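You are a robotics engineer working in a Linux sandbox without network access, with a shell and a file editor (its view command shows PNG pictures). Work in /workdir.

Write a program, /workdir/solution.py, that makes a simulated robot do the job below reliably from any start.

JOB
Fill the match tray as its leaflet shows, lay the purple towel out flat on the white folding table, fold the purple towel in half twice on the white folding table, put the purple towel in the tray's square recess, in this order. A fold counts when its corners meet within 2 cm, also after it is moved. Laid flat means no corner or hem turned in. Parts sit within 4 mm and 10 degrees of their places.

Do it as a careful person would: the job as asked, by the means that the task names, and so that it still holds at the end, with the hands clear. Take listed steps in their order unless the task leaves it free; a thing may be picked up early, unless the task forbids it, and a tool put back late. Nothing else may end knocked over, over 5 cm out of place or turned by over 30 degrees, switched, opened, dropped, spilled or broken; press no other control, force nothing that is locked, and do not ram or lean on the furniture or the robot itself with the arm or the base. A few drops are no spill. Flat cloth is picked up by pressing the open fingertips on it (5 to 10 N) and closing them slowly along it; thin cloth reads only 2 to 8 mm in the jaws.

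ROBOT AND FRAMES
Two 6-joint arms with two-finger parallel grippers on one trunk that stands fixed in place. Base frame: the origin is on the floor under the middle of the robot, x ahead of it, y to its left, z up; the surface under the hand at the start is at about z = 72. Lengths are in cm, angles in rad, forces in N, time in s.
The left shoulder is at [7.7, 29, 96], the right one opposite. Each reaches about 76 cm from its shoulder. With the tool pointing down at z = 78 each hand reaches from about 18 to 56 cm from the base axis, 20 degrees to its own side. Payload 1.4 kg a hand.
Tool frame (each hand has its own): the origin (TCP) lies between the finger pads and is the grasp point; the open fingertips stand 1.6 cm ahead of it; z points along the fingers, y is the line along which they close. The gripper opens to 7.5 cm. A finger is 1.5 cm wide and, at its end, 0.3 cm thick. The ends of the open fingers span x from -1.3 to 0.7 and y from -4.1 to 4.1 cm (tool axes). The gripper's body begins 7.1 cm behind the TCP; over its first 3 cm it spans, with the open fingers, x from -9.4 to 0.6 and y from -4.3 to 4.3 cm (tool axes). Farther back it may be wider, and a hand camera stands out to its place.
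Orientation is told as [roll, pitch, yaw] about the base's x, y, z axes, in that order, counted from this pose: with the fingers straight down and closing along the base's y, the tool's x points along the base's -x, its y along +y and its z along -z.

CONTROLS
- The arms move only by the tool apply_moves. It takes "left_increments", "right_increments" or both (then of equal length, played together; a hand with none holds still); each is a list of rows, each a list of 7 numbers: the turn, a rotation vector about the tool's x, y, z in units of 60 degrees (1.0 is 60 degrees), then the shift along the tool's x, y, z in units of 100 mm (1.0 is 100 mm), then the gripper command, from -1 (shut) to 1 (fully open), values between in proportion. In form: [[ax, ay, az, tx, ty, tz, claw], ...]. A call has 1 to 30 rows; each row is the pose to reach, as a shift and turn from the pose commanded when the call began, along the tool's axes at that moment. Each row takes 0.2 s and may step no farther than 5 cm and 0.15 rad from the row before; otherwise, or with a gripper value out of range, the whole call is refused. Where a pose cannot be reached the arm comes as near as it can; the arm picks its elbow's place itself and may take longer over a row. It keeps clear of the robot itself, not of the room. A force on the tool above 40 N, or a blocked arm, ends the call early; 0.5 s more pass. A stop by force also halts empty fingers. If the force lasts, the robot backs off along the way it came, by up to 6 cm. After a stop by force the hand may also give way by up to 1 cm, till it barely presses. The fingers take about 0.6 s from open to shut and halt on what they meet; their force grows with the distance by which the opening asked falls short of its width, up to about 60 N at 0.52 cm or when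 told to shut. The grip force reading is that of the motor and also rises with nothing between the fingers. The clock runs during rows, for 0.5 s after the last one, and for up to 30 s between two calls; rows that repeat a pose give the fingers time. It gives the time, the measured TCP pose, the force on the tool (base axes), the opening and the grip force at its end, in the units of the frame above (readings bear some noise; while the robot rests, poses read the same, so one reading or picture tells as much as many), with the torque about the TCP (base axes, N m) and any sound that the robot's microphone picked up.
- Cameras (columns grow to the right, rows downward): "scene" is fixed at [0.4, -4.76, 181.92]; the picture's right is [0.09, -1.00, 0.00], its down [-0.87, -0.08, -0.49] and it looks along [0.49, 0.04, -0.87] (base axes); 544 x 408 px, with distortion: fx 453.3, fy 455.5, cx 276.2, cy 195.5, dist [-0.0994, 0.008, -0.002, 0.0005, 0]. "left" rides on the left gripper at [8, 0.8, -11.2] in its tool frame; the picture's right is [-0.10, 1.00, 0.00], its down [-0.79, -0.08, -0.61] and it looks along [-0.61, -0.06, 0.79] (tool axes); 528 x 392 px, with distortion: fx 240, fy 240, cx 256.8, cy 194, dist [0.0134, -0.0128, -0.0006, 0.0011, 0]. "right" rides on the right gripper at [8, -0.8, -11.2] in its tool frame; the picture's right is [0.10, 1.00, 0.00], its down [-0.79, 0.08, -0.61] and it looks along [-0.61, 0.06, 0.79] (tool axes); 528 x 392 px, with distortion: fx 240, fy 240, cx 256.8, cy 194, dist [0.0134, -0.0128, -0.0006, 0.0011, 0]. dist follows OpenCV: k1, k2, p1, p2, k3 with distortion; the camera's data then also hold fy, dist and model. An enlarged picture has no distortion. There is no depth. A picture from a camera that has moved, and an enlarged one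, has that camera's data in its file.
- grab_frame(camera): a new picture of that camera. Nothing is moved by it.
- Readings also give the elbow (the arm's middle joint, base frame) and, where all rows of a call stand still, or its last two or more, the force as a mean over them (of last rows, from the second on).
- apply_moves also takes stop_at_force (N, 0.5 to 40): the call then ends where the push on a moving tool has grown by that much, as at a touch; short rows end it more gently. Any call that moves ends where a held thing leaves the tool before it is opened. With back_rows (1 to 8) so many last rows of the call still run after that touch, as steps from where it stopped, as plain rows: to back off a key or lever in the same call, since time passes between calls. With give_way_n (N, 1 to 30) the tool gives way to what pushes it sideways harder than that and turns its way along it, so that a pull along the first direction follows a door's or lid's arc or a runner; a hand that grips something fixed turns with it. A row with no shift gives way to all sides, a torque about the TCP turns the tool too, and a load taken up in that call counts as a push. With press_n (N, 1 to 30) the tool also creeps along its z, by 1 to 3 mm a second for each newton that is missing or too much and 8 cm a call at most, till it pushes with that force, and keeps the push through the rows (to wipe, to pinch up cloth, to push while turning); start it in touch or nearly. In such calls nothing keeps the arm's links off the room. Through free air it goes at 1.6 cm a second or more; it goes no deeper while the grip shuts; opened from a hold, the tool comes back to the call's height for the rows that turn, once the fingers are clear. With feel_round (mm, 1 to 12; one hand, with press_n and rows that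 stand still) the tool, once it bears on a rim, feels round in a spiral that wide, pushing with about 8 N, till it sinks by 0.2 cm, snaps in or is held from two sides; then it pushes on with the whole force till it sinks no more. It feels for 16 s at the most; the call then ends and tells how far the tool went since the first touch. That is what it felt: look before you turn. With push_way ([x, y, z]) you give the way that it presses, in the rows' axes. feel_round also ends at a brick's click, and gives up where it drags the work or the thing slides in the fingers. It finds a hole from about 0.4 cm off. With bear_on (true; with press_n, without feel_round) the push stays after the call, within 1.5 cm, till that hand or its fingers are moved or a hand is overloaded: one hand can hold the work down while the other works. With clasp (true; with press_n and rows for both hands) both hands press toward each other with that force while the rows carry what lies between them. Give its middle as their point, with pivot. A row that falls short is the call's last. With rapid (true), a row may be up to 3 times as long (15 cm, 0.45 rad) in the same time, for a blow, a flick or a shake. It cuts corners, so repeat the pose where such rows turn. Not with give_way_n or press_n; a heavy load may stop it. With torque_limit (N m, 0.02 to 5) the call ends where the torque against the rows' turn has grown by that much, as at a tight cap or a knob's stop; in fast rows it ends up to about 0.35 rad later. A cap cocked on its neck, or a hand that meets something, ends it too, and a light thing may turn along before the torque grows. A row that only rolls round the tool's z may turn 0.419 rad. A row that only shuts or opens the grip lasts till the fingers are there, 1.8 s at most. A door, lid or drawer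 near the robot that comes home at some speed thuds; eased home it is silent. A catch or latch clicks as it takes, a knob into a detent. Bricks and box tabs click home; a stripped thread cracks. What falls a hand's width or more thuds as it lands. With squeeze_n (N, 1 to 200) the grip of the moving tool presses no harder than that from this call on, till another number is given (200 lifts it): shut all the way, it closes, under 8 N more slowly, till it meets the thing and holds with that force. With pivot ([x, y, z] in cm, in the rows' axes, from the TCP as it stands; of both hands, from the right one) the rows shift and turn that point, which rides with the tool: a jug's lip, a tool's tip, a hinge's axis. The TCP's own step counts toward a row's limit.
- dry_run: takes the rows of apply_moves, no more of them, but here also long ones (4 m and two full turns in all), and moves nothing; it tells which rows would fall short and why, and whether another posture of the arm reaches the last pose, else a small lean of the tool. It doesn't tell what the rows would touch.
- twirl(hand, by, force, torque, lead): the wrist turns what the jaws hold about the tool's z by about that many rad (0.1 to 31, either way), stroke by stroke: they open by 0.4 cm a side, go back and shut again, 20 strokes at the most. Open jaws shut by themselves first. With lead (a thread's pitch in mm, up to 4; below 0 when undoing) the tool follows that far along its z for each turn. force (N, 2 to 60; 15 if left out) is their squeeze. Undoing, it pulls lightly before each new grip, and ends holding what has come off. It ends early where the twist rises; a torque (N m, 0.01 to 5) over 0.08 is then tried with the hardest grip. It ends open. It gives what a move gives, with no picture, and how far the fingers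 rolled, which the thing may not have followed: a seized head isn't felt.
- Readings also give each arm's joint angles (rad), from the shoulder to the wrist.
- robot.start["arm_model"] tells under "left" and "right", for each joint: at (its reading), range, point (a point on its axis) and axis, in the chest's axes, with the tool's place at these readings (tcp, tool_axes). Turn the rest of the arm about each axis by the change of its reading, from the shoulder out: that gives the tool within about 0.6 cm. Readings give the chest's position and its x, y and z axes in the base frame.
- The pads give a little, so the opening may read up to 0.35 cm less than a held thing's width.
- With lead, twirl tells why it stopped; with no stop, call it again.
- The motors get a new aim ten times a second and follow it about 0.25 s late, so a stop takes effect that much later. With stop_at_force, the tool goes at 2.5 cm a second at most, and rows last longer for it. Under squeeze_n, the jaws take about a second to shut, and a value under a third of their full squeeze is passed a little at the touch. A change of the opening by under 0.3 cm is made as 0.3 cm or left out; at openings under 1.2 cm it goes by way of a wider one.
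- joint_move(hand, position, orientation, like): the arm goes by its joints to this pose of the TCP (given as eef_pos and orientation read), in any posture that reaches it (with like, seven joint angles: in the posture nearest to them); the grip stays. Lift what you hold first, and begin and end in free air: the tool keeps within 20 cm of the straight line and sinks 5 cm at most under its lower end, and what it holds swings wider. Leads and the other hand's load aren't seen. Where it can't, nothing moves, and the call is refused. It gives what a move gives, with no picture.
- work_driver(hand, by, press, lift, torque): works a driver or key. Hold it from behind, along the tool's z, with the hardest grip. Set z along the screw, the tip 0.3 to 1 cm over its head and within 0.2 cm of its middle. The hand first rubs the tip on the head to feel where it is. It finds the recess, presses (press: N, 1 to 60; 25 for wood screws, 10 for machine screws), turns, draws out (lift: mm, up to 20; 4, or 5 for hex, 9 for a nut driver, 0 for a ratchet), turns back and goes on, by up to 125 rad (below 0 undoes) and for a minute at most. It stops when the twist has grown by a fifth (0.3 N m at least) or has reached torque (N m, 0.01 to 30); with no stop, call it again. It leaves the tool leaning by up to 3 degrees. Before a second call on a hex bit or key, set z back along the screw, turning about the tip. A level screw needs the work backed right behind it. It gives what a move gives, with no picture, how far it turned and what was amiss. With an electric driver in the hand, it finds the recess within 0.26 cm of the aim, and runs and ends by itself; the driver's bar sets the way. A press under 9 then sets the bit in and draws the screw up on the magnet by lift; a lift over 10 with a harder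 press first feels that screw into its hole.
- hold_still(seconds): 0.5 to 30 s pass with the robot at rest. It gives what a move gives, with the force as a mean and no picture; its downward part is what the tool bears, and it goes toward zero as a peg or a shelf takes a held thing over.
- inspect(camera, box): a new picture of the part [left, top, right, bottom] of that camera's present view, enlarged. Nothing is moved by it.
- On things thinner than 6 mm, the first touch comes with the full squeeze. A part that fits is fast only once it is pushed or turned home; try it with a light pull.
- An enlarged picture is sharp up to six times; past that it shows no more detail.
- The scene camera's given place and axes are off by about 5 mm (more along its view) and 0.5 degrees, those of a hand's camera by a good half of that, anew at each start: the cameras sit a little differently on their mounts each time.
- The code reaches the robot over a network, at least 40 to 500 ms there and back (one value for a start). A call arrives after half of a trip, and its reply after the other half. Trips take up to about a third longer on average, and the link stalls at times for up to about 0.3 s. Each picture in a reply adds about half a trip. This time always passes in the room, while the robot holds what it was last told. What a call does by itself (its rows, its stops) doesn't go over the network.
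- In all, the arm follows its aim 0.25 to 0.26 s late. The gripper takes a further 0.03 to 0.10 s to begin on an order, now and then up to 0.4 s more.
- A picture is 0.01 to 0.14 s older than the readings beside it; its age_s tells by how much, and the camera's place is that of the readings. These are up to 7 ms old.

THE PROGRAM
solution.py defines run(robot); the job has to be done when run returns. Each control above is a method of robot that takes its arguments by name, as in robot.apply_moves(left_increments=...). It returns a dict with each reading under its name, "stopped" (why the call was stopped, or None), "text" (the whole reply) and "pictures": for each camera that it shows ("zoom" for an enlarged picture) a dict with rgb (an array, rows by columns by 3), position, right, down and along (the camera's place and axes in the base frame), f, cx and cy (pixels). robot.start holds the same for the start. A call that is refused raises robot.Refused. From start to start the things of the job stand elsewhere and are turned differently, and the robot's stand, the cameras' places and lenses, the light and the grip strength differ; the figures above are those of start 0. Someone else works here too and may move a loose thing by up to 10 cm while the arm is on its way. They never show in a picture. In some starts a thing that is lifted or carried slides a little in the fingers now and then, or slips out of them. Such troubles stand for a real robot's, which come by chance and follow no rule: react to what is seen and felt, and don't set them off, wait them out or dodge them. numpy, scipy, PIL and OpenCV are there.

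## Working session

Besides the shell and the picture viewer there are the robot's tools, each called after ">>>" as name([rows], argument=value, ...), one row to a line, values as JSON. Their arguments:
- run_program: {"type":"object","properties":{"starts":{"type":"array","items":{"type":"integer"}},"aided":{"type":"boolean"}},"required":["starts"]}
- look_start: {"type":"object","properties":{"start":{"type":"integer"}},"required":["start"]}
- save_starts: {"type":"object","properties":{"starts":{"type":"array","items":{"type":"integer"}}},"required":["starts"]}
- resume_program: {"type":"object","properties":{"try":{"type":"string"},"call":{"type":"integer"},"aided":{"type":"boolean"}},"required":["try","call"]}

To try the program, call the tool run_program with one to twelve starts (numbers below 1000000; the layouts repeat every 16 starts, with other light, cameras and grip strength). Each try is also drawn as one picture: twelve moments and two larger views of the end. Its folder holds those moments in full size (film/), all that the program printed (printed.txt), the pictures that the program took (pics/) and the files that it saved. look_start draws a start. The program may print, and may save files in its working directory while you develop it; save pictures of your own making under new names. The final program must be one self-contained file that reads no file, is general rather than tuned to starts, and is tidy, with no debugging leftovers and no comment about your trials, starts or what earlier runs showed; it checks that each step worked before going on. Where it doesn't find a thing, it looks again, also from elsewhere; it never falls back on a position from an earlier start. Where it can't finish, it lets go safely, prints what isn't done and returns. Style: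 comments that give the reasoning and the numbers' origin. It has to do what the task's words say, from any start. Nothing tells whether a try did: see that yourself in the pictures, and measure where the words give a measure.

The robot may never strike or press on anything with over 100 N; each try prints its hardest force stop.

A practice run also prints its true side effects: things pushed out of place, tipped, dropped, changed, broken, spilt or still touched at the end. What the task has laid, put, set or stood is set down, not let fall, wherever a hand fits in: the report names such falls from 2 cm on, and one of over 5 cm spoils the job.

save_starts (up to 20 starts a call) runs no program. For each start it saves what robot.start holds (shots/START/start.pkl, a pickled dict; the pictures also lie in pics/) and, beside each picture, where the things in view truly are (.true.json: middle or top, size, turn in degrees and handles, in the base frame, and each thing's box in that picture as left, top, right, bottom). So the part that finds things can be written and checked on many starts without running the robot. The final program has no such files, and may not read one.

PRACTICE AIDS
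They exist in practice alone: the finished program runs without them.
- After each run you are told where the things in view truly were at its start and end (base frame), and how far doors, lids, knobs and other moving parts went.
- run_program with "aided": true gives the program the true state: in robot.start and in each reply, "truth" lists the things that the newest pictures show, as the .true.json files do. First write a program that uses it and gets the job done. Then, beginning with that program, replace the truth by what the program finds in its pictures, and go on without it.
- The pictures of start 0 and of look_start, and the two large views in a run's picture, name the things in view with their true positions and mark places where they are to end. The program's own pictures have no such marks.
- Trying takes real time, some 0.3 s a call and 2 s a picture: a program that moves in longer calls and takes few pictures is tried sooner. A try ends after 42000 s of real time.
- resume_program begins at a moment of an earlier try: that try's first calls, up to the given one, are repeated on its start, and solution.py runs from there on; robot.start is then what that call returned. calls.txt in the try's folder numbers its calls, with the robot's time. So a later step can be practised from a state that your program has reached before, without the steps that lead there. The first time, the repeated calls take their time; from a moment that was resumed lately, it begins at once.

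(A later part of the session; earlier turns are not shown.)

View /workdir/tmp/a.png

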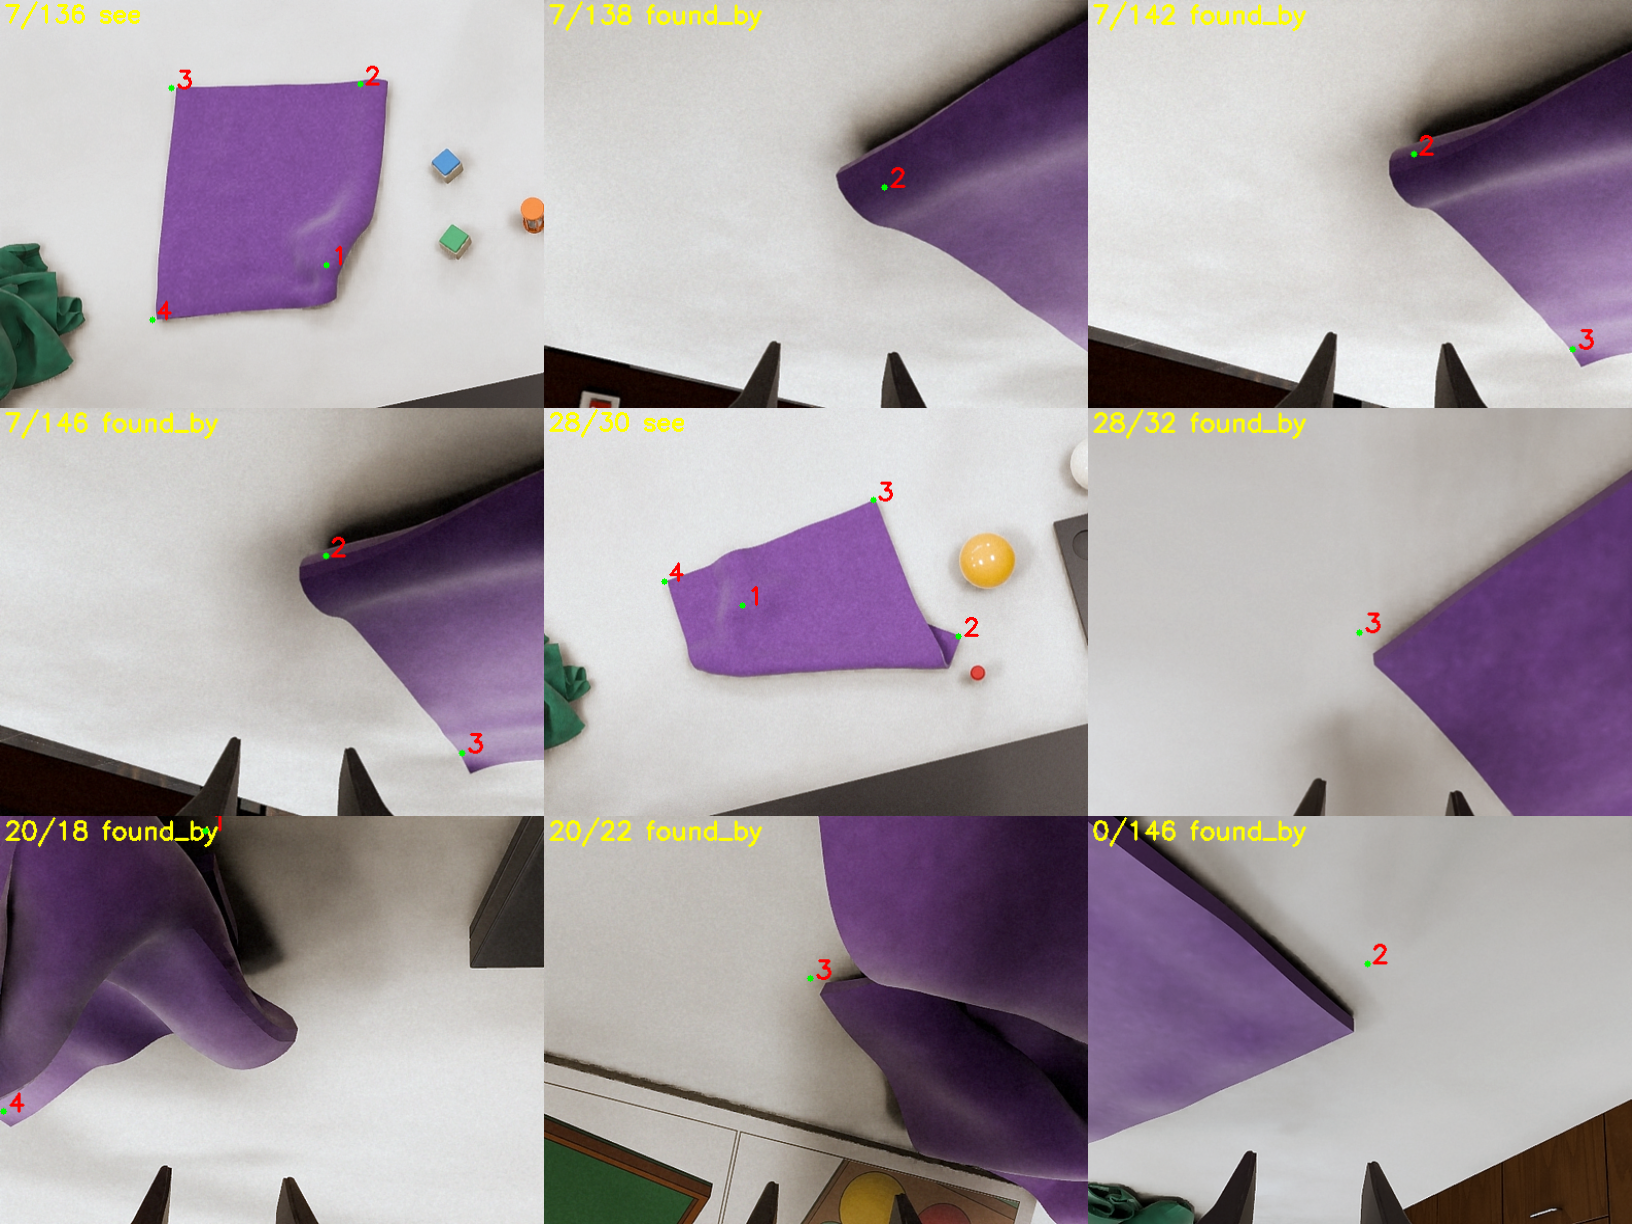

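```bash
cd /workdir; ls; wc -l src/*.py; cat build.sh
```

```text
__pycache__
build.sh
pics
runs
shots
solution.py
src
start0
tmp
   226 src/10_base.py
   310 src/20_rig.py
   360 src/30_tray.py
   192 src/40_parts.py
   482 src/50_fill.py
   121 src/60_outline.py
   180 src/70_cloth.py
   329 src/80_towel.py
   111 src/base.py
    46 src/dev.py
    86 src/dev2.py
  2443 total
#!/bin/bash
# usage: build.sh files...
cat "$@" > /workdir/solution.py
```

```bash
cd /workdir; cat src/10_base.py src/20_rig.py
```

```text
"""Fill the match tray, lay the towel flat, fold it twice and put it in the tray's recess.

Lengths are in cm and angles in rad, in the base frame. The program first calibrates both arms and all three
cameras on the empty tray. After that it finds every thing afresh before it touches it, and looks at the result
of every step.
"""
import copy
import functools
import itertools
import math

import cv2
import numpy as np
from scipy.ndimage import gaussian_filter1d, minimum_filter1d
from scipy.optimize import least_squares
from scipy.spatial.distance import cdist
from scipy.spatial.transform import Rotation

TABLE = 72.0                        # height of the table top, as the task gives it
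UP = np.array([0.0, 0.0, 1.0])
DOWN = np.diag([-1.0, 1.0, -1.0])   # the tool's axes with the fingers straight down
SIDES = ('left', 'right')
DEG = math.pi / 180


class Trouble(Exception):
    """A step did not work out; the text says which."""


# ---------------------------------------------------------------------------------------------------- geometry

def norm(v):
    return float(np.linalg.norm(v))


def unit(v):
    return np.asarray(v, float) / max(norm(v), 1e-9)


def wrap(angle, period=2 * math.pi):
    return (angle + period / 2) % period - period / 2


def rot(vector):
    return cv2.Rodrigues(np.array(vector, float))[0]


def rotvec(matrix):
    return Rotation.from_matrix(matrix).as_rotvec()


def at(point, z):
    """The point moved to the height z."""
    return np.array([point[0], point[1], z], float)


def heading(v):
    return math.atan2(v[1], v[0])


def toward(angle):
    return np.array([math.cos(angle), math.sin(angle), 0.0])


def attitude(yaw, tilt=0.0):
    """Tool axes with the jaws level, the fingers leaning by tilt from straight down toward the heading yaw."""
    return rot([0, 0, yaw]) @ rot([0, -tilt, 0]) @ DOWN


def hand_yaw(R):
    return heading(R[:, 1]) - math.pi / 2


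# -------------------------------------------------------------------------------------------------- kinematics
# The lengths and ranges are those of robot.start["arm_model"], put into closed form: turret, shoulder, elbow,
# wrist pitch, wrist swing and roll. The TCP lies HAND_OFFSET beside the roll axis.

SHOULDER = {'left': np.array([6.0, 30.0, 96.0]), 'right': np.array([6.0, -30.0, 96.0])}
TURRET, UPPER, FORE, FORE_BEND, WRIST, HAND, HAND_OFFSET = 2.0, 26.4, 25.23, 0.2403, 7.4, 16.63, 4.4
LIMITS = np.array([[-2.5, 2.5], [-1.535, 2.059], [0.035, 3.054], [-1.535, 1.535], [-1.535, 1.535], [-2.059, 2.059]])


def solve(side, p, R):
    """The joint angles for a tool pose, and how far the arm is stretched (1 is straight)."""
    x, z = R[:, 0], R[:, 2]
    w = p - HAND_OFFSET * x - HAND * z - SHOULDER[side]
    turret = math.atan2(w[1], w[0])
    c, s = math.cos(turret), math.sin(turret)
    pitch = math.atan2(z[0] * c + z[1] * s, z[2]) % (2 * math.pi)
    swing = math.asin(max(-1.0, min(1.0, z[1] * c - z[0] * s)))
    r = w[0] * c + w[1] * s - TURRET - WRIST * math.sin(pitch)
    h = w[2] - WRIST * math.cos(pitch)
    d = math.hypot(r, h)
    bend = math.acos(max(-1.0, min(1.0, (d * d - UPPER ** 2 - FORE ** 2) / (2 * UPPER * FORE))))
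    shoulder = math.atan2(r, h) - math.atan2(FORE * math.sin(bend), UPPER + FORE * math.cos(bend))
    elbow = bend + FORE_BEND
    axis = np.array([c * math.cos(pitch), s * math.cos(pitch), -math.sin(pitch)])
    roll = math.atan2(-(axis @ R[:, 1]), axis @ x)
    return np.array([turret, shoulder, elbow, wrap(pitch - shoulder - elbow), swing, roll]), d / (UPPER + FORE)


def skeleton(side, q):
    """Shoulder, elbow, wrist, the root of the hand and the TCP as points, and the tool's axes."""
    out = toward(q[0])
    points = [SHOULDER[side] + TURRET * out]
    for length, angle in (UPPER, q[1]), (FORE, q[1] + q[2] - FORE_BEND), (WRIST, q[1] + q[2] + q[3]):
        points.append(points[-1] + length * (out * math.sin(angle) + UP * math.cos(angle)))
    R = rot([0, 0, q[0]]) @ rot([0, q[1] + q[2] + q[3], 0]) @ rot([-q[4], 0, 0]) @ rot([0, 0, q[5]])
    return np.array(points + [points[-1] + HAND * R[:, 2] + HAND_OFFSET * R[:, 0]]), R


def forward(side, q):
    points, R = skeleton(side, q)
    return points[-1], R


def ease(t):
    return 0.3 * t + 0.7 * t * t * (3 - 2 * t)


def glide(start, end, step=3.0, rows=1):
    """Rows (place, axes, opening) along the straight line between two such poses, eased at both ends.

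    step is the mean travel in a row of 0.2 s; the ease makes the fastest row 1.35 times as long.
    """
    turn = rotvec(start[1].T @ end[1])
    n = max(rows, math.ceil(norm(end[0] - start[0]) / step), math.ceil(norm(turn) / min(0.095, step / 15)))
    return [(start[0] + t * (end[0] - start[0]), start[1] @ rot(t * turn), start[2] + t * (end[2] - start[2]))
            for t in ease(np.arange(1, n + 1) / n)]


# ---------------------------------------------------------------------------------------------------- pictures

def table_white(rgb):
    """The colour of the white table in a picture, which is the largest bright grey thing in it."""
    pixels = rgb.reshape(-1, 3).astype(np.float32)
    low, high = pixels.min(1), pixels.max(1)
    return np.median(pixels[(low >= np.percentile(low, 80)) & (high - low < 0.3 * high)], 0)


def sample(image, pixels, outside=0.0):
    """The image's values at pixel positions of any shape."""
    flat = np.asarray(pixels, np.float32).reshape(-1, 2)
    count = len(flat)
    grid = np.resize(flat, (count // 1000 + 1, 1000, 2))    # remap takes no more than 32767 columns
    values = cv2.remap(image, grid[..., 0], grid[..., 1], cv2.INTER_LINEAR, borderValue=(outside,) * 3)
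    return values.reshape((-1,) + image.shape[2:])[:count].reshape(np.shape(pixels)[:-1] + image.shape[2:])


def ramp(values, low, high):
    return np.clip((values - low) / (high - low), 0, 1)


class View:
    """A picture, scaled so that the table is white (1, 1, 1), with the place c and the axes R of its camera."""

    def __init__(self, picture, white):
        self.rgb = picture['rgb'].astype(np.float32) / white
        self.size = np.array(self.rgb.shape[1::-1])
        self.c = np.array(picture['position'], float)
        u, _, v = np.linalg.svd(np.array([picture['right'], picture['down'], picture['along']], float).T)
        self.R = u @ v
        self.f = float(picture['f'])
        self.K = np.array([[self.f, 0, picture['cx']], [0, picture.get('fy', self.f), picture['cy']], [0, 0, 1.0]])
        self.dist = np.array(picture.get('dist', np.zeros(5)), float)
        self.smooth = cv2.GaussianBlur(self.rgb, (0, 0), 0.7)
        self.hsv = cv2.cvtColor(self.smooth, cv2.COLOR_RGB2HSV)
        self.hidden = np.zeros(self.rgb.shape[:2], np.uint8)    # where the robot itself is in the way

    def moved(self, change):
        """The same picture, its camera turned by change[:3] and shifted by change[3:]."""
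        other = copy.copy(self)
        other.R, other.c = rot(change[:3]) @ self.R, self.c + change[3:6]
        return other

    def project(self, points):
        q = (np.asarray(points, float) - self.c) @ self.R
        depth = np.maximum(q[..., 2], 0.5)
        x, y = q[..., 0] / depth, q[..., 1] / depth
        if self.dist.any():
            k1, k2, p1, p2, k3 = self.dist
            r2 = np.minimum(x * x + y * y, 2.2)     # outside the picture the lens polynomial folds back
            g = 1 + r2 * (k1 + r2 * (k2 + r2 * k3))
            x, y = x * g + 2 * p1 * x * y + p2 * (r2 + 2 * x * x), y * g + p1 * (r2 + 2 * y * y) + 2 * p2 * x * y
        return np.stack([self.K[0, 0] * x + self.K[0, 2], self.K[1, 1] * y + self.K[1, 2]], -1)

    def rays(self, pixels):
        pixels = np.asarray(pixels, float)
        flat = cv2.undistortPoints(pixels.reshape(-1, 1, 2).copy(), self.K, self.dist)[:, 0]
        rays = np.c_[flat, np.ones(len(flat))] @ self.R.T
        return (rays / np.linalg.norm(rays, axis=1, keepdims=True)).reshape(pixels.shape[:-1] + (3,))

    def on_plane(self, pixels, z):
        rays = self.rays(pixels)
        return self.c + rays * ((z - self.c[2]) / np.minimum(rays[..., 2], -1e-3))[..., None]

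    def shows(self, pixels, margin=3):
        return ((pixels >= margin) & (pixels <= self.size - 1 - margin)).all(-1)

    def scale(self, point):
        """Pixels per cm at a point."""
        return self.f / max((np.asarray(point) - self.c) @ self.R[:, 2], 1.0)

    def tint(self, hue, spread, saturation, value=0.15):
        """0 to 1 for each pixel: its hue is within spread of hue (degrees), and it is that vivid and bright."""
        h, s, v = cv2.split(self.hsv)
        return (ramp(abs(wrap(h - hue, 360)), spread + 2, spread - 2) * ramp(s, saturation - 0.06, saturation + 0.06)
                * ramp(v, value - 0.04, value + 0.04)).astype(np.float32)


class Chart:
    """A square grid on a level plane, to look at pictures from straight above. Rows go along x, columns along y."""

    def __init__(self, low, high, cell):
        self.low, self.cell = np.array(low[:2], float), cell
        axes = [np.arange(low[i], high[i], cell) for i in (0, 1)]
        self.xy = np.stack(np.meshgrid(*axes, indexing='ij'), -1)

    def draw(self, view, image, z, outside=0.0):
        return sample(image, view.project(np.dstack([self.xy, np.full(self.xy.shape[:2], z)])), outside)

    def pixels(self, points):
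        return ((np.asarray(points)[..., :2] - self.low) / self.cell)[..., ::-1]

    def places(self, pixels):
        return np.asarray(pixels, float)[..., ::-1] * self.cell + self.low


# ------------------------------------------------------------------------------------------------------ the rig

OPEN = 7.5
# Friction holds a joint until its command leads the reading by this much, going down and going up
# (measured with small steps of each joint; the values are kept up to date as the arm moves).
DEAD_BAND = np.array([[-4.5, -16.0, -9.0, -9.0, -9.0, -6.0], [4.5, 11.5, 7.0, 8.0, 9.0, 6.0]]) / 1000
STIFFNESS = np.array([60.0, 61.0, 60.0, 19.0, 19.0, 19.0])     # N m per rad of lead, from pressing on the table
# The outline of an open finger in the tool's axes, measured on enlarged side views of the gripper:
# z, the least and the greatest x, and the thickness there.
FINGER = np.array([[1.6, -0.45, 0.65, 0.3], [-1.0, -2.9, 0.7, 0.8], [-3.0, -4.8, 0.75, 1.5], [-4.2, -6.3, 0.8, 1.9],
                   [-5.3, -9.5, 0.8, 2.2], [-6.3, -9.5, 0.8, 2.3]])
TIP = FINGER[0, 0]


def finger_corners(opening, sign):
    return np.array([[x, sign * (opening / 2 + y), z] for z, x0, x1, thick in FINGER for x in (x0, x1)
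                     for y in (0, thick)])


class Arm:
    """One arm. Its poses are true ones: the readings plus the joint offsets and the shift found by calibration."""

    def __init__(self, side, start):
        self.side = side
        self.offset, self.shift = np.zeros(6), np.zeros(3)
        self.band = DEAD_BAND.copy()
        self.opening = OPEN
        self.take(start)
        self.first_read = self.read
        self.picture = start['pictures'][side]
        self.white = table_white(self.picture['rgb'])
        view = View(self.picture, self.white)
        p, R = self.command = forward(side, self.read)
        self.eye, self.eye_axes = (view.c - p) @ R, R.T @ view.R
        self.command_known = False

    def take(self, reply):
        """Keeps a reply's readings. The tool's pose has more digits than the joint angles, so they come from it."""
        R = Rotation.from_euler('xyz', reply[self.side + '_orientation']).as_matrix() @ DOWN
        self.read = solve(self.side, np.array(reply[self.side + '_eef_pos'], float), R)[0]
        self.gap = float(reply[self.side + '_finger_gap'])
        self.force = np.array(reply.get(self.side + '_mean force', reply[self.side + '_ft_force']), float)

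    def pose_at(self, read):
        p, R = forward(self.side, read + self.offset)
        return p + self.shift, R

    def joints(self, p, R):
        """What the joints read at a true pose, and how far the arm is stretched there."""
        q, stretch = solve(self.side, p - self.shift, R)
        return q - self.offset, stretch

    @property
    def pose(self):
        return (*self.pose_at(self.read), self.opening)

    def slack(self, p, R):
        """How far (rad) a pose is from the nearest joint limit or from the straight arm; below 0 it is out of reach."""
        q, stretch = self.joints(p, R)
        return min((q - LIMITS[:, 0]).min(), (LIMITS[:, 1] - q).min(), (0.995 - stretch) * 8)

    def eased(self, p, R):
        """The axes R, with the fingers leaning outward as much more as the wrist's range and the arm's length need."""
        for _ in range(25):
            q, stretch = self.joints(p, R)
            excess = max((q[3] - LIMITS[3, 1] + 0.03) / 3, (stretch - 0.993) * 2)
            if excess < 3e-4:
                break
            R = rot(min(excess, 0.1) * toward(q[0] - math.pi / 2)) @ R
        return R

    def pushing(self, p, R, force):
        """The pose to ask for so that the tool, stopped at (p, R), pushes with this force. The joints are springs."""
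        q = self.joints(p, R)[0]
        levers = np.array([self.pose_at(q + 1e-4 * joint)[0] - self.pose_at(q)[0] for joint in np.eye(6)]) / 1e-2
        return self.pose_at(q + levers @ force / STIFFNESS)

    def path(self, *stops, step=3.0, rows=1):
        """Rows from the present pose through the stops, each (place, axes) or (place, axes, opening)."""
        result = [self.pose]
        for stop in stops:
            result += glide(result[-1], (np.asarray(stop[0], float), *stop[1:], result[-1][2])[:3], step, rows)
        return result[1:]

    def swing(self, p, R, opening=None, start=None):
        """Rows to a pose with all joints turning evenly, for long ways through free air."""
        start = start or self.pose
        q0, q1 = (self.joints(place, self.eased(place, axes))[0] for place, axes in (start[:2], (p, R)))
        coarse = [self.pose_at(q0 + t * (q1 - q0)) for t in np.linspace(0, 1, 7)]
        n = math.ceil(sum(max(norm(b[0] - a[0]) / 3.4, norm(rotvec(a[1].T @ b[1])) / 0.1)
                          for a, b in zip(coarse, coarse[1:]))) + 1
        poses = [self.pose_at(q0 + ease(t) * (q1 - q0)) for t in np.arange(1, n + 1) / n]
        floor = min(start[0][2], p[2])
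        return [(at(place, max(place[2], floor)), axes, start[2] if opening is None else opening) for place, axes in poses]

    def commands(self, rows):
        """The poses to command for these rows: each joint leads by its dead band in the way that it turns."""
        low, high = self.band
        lead = np.clip(solve(self.side, *self.command)[0] - self.read, low, high)
        before, result = self.read, []
        for p, R, opening in rows:
            q = self.joints(p, self.eased(p, R))[0]
            lead = np.clip(lead + (q - before) / 0.003 * (high - low), low, high)
            result.append((*forward(self.side, np.clip(q + lead, *(0.995 * LIMITS.T))), opening))
            before = q
        return result

    def learn(self, before):
        """After a free move, what a joint still lags behind its command is the edge of its dead band."""
        lead = solve(self.side, *self.command)[0] - self.read
        for j, moved in enumerate(self.read - before):
            edge = int(moved > 0)
            if 0.003 < abs(moved) < 0.12 and abs(lead[j] - self.band[edge, j]) < 0.008:
                self.band[edge, j] += 0.35 * (lead[j] - self.band[edge, j])

    def camera(self, p, R, view=None):
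        """A view (by default a blank one) with its camera where it is when the tool has this pose."""
        view = copy.copy(view or View(self.picture, self.white))
        view.c, view.R = p + R @ self.eye, R @ self.eye_axes
        return view

    def finger_mask(self, view, grow=0.15):
        """Where the fingers and the gripper's body cover a picture of this hand, with a margin of grow cm."""
        mask = np.zeros(view.rgb.shape[:2], np.uint8)
        local = self.camera(np.zeros(3), np.eye(3), view)
        body = np.array(list(itertools.product((-9.5, 0.9), (-6.5, 6.5), (-6.0, -9.0))))
        pieces = [finger_corners(self.gap, sign)[i:i + 8] for sign in (-1, 1) for i in range(0, 20, 4)]
        for corners in pieces + [body]:
            cv2.fillConvexPoly(mask, cv2.convexHull(np.round(local.project(corners)).astype(np.int32)), 1)
        size = 2 * round(grow * local.scale(np.zeros(3))) + 1
        return cv2.dilate(mask, np.ones((size, size), np.uint8))


class Rig:
    """The robot: two arms and three cameras."""

    def __init__(self, robot):
        self.robot = robot
        self.arms = {side: Arm(side, robot.start) for side in SIDES}
        picture = robot.start['pictures']['scene']
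        self.white = table_white(picture['rgb'])
        self.scene = View(picture, self.white)

    def take(self, reply):
        for arm in self.arms.values():
            arm.take(reply)
        return reply

    def move(self, paths, touching=False, **options):
        """Plays the rows of one or both arms, {arm: rows}. Returns why it stopped early, or None."""
        count = max(len(rows) for rows in paths.values())
        tracks = {arm: [(*arm.command, arm.opening)] + arm.commands(rows + rows[-1:] * (count - len(rows)))
                  for arm, rows in paths.items()}
        i = 1
        while i < len(next(iter(tracks.values()))):
            # The lead can make a row longer than the 5 cm and 0.15 rad allowed; such rows are halved.
            if any(norm(t[i][0] - t[i - 1][0]) > 4.9 or norm(rotvec(t[i][1].T @ t[i - 1][1])) > 0.135
                   for t in tracks.values()):
                for track in tracks.values():
                    track.insert(i, halfway(track[i - 1], track[i]))
            else:
                i += 1
        before = {arm: arm.read for arm in paths}
        done = 1
        while done < i:
            # A call ends after 30 rows, or at 1.4 rad from its start, where turn vectors begin to overstate a step.
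            end = done + 1
            while end < min(i, done + 30) and all(norm(rotvec(t[done - 1][1].T @ t[end][1])) < 1.4
                                                  for t in tracks.values()):
                end += 1
            stopped = self.play({arm: track[done:end] for arm, track in tracks.items()}, touching, options)
            if stopped:
                return stopped
            done = end
        if not touching:
            for arm in paths:
                arm.learn(before[arm])
        return None

    def play(self, tracks, touching, options):
        for arm, track in tracks.items():
            p0, R0 = arm.command
            options = {**options, arm.side + '_increments': [
                [*map(float, rotvec(R0.T @ R) / (60 * DEG)), *map(float, (p - p0) @ R0 / 10),
                 float(np.clip(2 * opening / OPEN - 1, -1, 1))] for p, R, opening in track]}
        stopped = self.take(self.robot.apply_moves(**options))['stopped']
        for arm, track in tracks.items():
            arm.command, arm.opening = track[-1][:2], track[-1][2]
            if not touching and abs(solve(arm.side, *arm.command)[0] - arm.read).max() > 0.08:
                stopped = stopped or 'fell short'
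        for arm in tracks:
            if stopped:
                # The robot has changed the commanded pose by itself; it lies near the reading.
                arm.command, arm.command_known = forward(arm.side, arm.read + arm.band.mean(0)), False
        return stopped

    def renew(self, arm):
        """Makes the commanded pose known exactly, by commanding the present one outright. For free air only."""
        if not arm.command_known:
            p, R = forward(arm.side, arm.read)
            angles = Rotation.from_matrix(R @ DOWN).as_euler('xyz')
            try:
                self.take(self.robot.joint_move(hand=arm.side, position=p.tolist(), orientation=angles.tolist()))
            except self.robot.Refused:
                return
            arm.command, arm.command_known = (p, R), True

    def settle(self, arm, p, R, within=0.15, tries=2):
        """Trims the last millimetres that friction has left."""
        for _ in range(tries):
            now = arm.pose
            if norm(now[0] - p) < within and norm(rotvec(now[1].T @ R)) < 0.02:
                break
            self.move({arm: arm.path((p, R), step=0.6, rows=2)})

    def look(self, arm=None, around=None, margin=0.0):
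        """A new picture of a hand's camera, or of the scene camera; enlarged around some points if they are given."""
        name = arm.side if arm else 'scene'
        whole = arm.camera(*arm.pose[:2]) if arm else self.scene
        box = None
        if around is not None:
            pixels = np.clip(whole.project(np.reshape(around, (-1, 3))), 0, whole.size)
            grow = margin * whole.scale(np.reshape(around, (-1, 3)).mean(0))
            # Enlarging adds detail up to six times; the box gets the picture's own shape and stays inside it.
            half = max(((np.ptp(pixels, axis=0) / 2 + grow) / whole.size).max(), 0.5 / 6) * whole.size
            if half[0] < 0.42 * whole.size[0]:
                middle = np.clip((pixels.min(0) + pixels.max(0)) / 2, half, whole.size - half)
                box = [int(round(value)) for value in (*(middle - half), *(middle + half))]
        if box:
            picture = self.robot.inspect(camera=name, box=box)['pictures']['zoom']
        else:
            picture = self.robot.grab_frame(camera=name)['pictures'][name]
        view = View(picture, arm.white if arm else self.white)
        view.c, view.R = whole.c, whole.R
        view.hidden = arm.finger_mask(view) if arm else self.arms_mask(view)
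        return view

    def arms_mask(self, view, postures=None):
        """Where the arms cover a scene picture, drawn as rows of balls that hold links, motors and hand cameras."""
        mask = np.zeros(view.rgb.shape[:2], np.uint8)
        for arm, read in (postures or {arm: arm.read for arm in self.arms.values()}).items():
            points, R = skeleton(arm.side, read + arm.offset)
            points += arm.shift
            tcp = points[-1]
            links = [(points[0] - 10 * UP, points[0], 4.5), (points[0], points[1], 5.0), (points[1], points[2], 6.0),
                     (points[2], points[3], 6.0), (points[3], tcp + R @ [-4.4, 0, -8], 4.0),
                     (tcp + R @ [-4.4, 0, -5], tcp + R @ [-4.4, 0, -8], 7.0), (tcp + R @ [0, 4, 1], tcp + R @ [0, -4, 1], 1.5),
                     (tcp + R @ [-4.4, 0, -12.5], tcp + R @ [8.8, 0, -12.1], 2.0)]
            for a, b, radius in links:
                beads = np.linspace(a, b, 2 + int(2 * norm(b - a) / radius))
                for bead, pixel in zip(beads, np.clip(view.project(beads), -9000, 9000).astype(int).tolist()):
                    if unit(bead - view.c) @ view.R[:, 2] > 0.4:
                        cv2.circle(mask, pixel, int(min(radius * view.scale(bead), 2000)) + 1, 1, -1)
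        return mask

    def park(self, *arms, clear=None):
        """Swings arms out to their own sides; given points, to where they hide the least of the ground between them."""
        paths = {}
        for arm in arms:
            yaws = np.array([70, 40, 5, 120] if clear is not None else [70]) * DEG * (1 if arm.side == 'left' else -1)
            poses = [(at(SHOULDER[arm.side] + 26 * toward(yaw), 97.0), attitude(yaw, 10 * DEG)) for yaw in yaws]
            if clear is not None:
                ground = np.zeros(self.scene.rgb.shape[:2], np.uint8)
                cv2.fillConvexPoly(ground, cv2.convexHull(self.scene.project(clear).astype(np.int32)), 1)
                poses.sort(key=lambda pose: round(
                    20 * (ground & self.arms_mask(self.scene, {arm: arm.joints(*pose)[0]})).sum()
                    / max(ground.sum(), 1)))
            if norm(poses[0][0] - arm.pose[0]) > 2:
                paths[arm] = self.over(arm, *poses[0])
        if paths:
            self.move(paths)

    def over(self, arm, p, R, opening=None, height=85.0):
        """Rows that rise to a height above everything on the table, swing across and come straight down to a pose."""
        def aloft(place, axes):
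            stops = [place + max(0.0, height - place[2]) * way_up(axes)]
            if stops[0][0] < 32 and stops[0][2] < 92:
                stops.append(np.array([32, *stops[0][1:]]))     # the hand turns only where it can't meet the shelf
            return stops

        start, p = arm.pose, np.asarray(p, float)
        if norm((p - start[0])[:2]) < 3 and norm(rotvec(R.T @ start[1])) < 0.2:
            return arm.path((p, R, start[2] if opening is None else opening))
        rows = arm.path(*[(stop, start[1]) for stop in aloft(*start[:2]) if norm(stop - start[0]) > 1])
        *down, top = [p] + [stop for stop in aloft(p, R) if norm(stop - p) > 0.5]
        rows += arm.swing(top, R, opening, rows[-1] if rows else None)
        for stop in reversed(down):
            rows += glide(rows[-1], (stop, R, rows[-1][2]), 2.5, 2)
        return rows

    def go(self, arm, p, R, opening=None, height=85.0):
        """Takes one arm to a pose by way of free air, after parking the other one."""
        self.park(*(other for other in self.arms.values() if other is not arm))
        self.renew(arm)
        return self.move({arm: self.over(arm, p, R, opening, height)})

    def grip(self, openings, rows=1, **options):
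        """Moves only the fingers, {arm: opening}."""
        return self.play({arm: [(*arm.command, opening)] * rows for arm, opening in openings.items()}, True, options)


def way_up(R):
    """The step for each cm of rise: straight up, but out from under the shelf if the fingers lean toward the robot."""
    return np.array([max(0.0, R[0, 2] / R[2, 2]), 0.0, 1.0])


def halfway(a, b):
    return (a[0] + b[0]) / 2, a[1] @ rot(rotvec(a[1].T @ b[1]) / 2), b[2]
```

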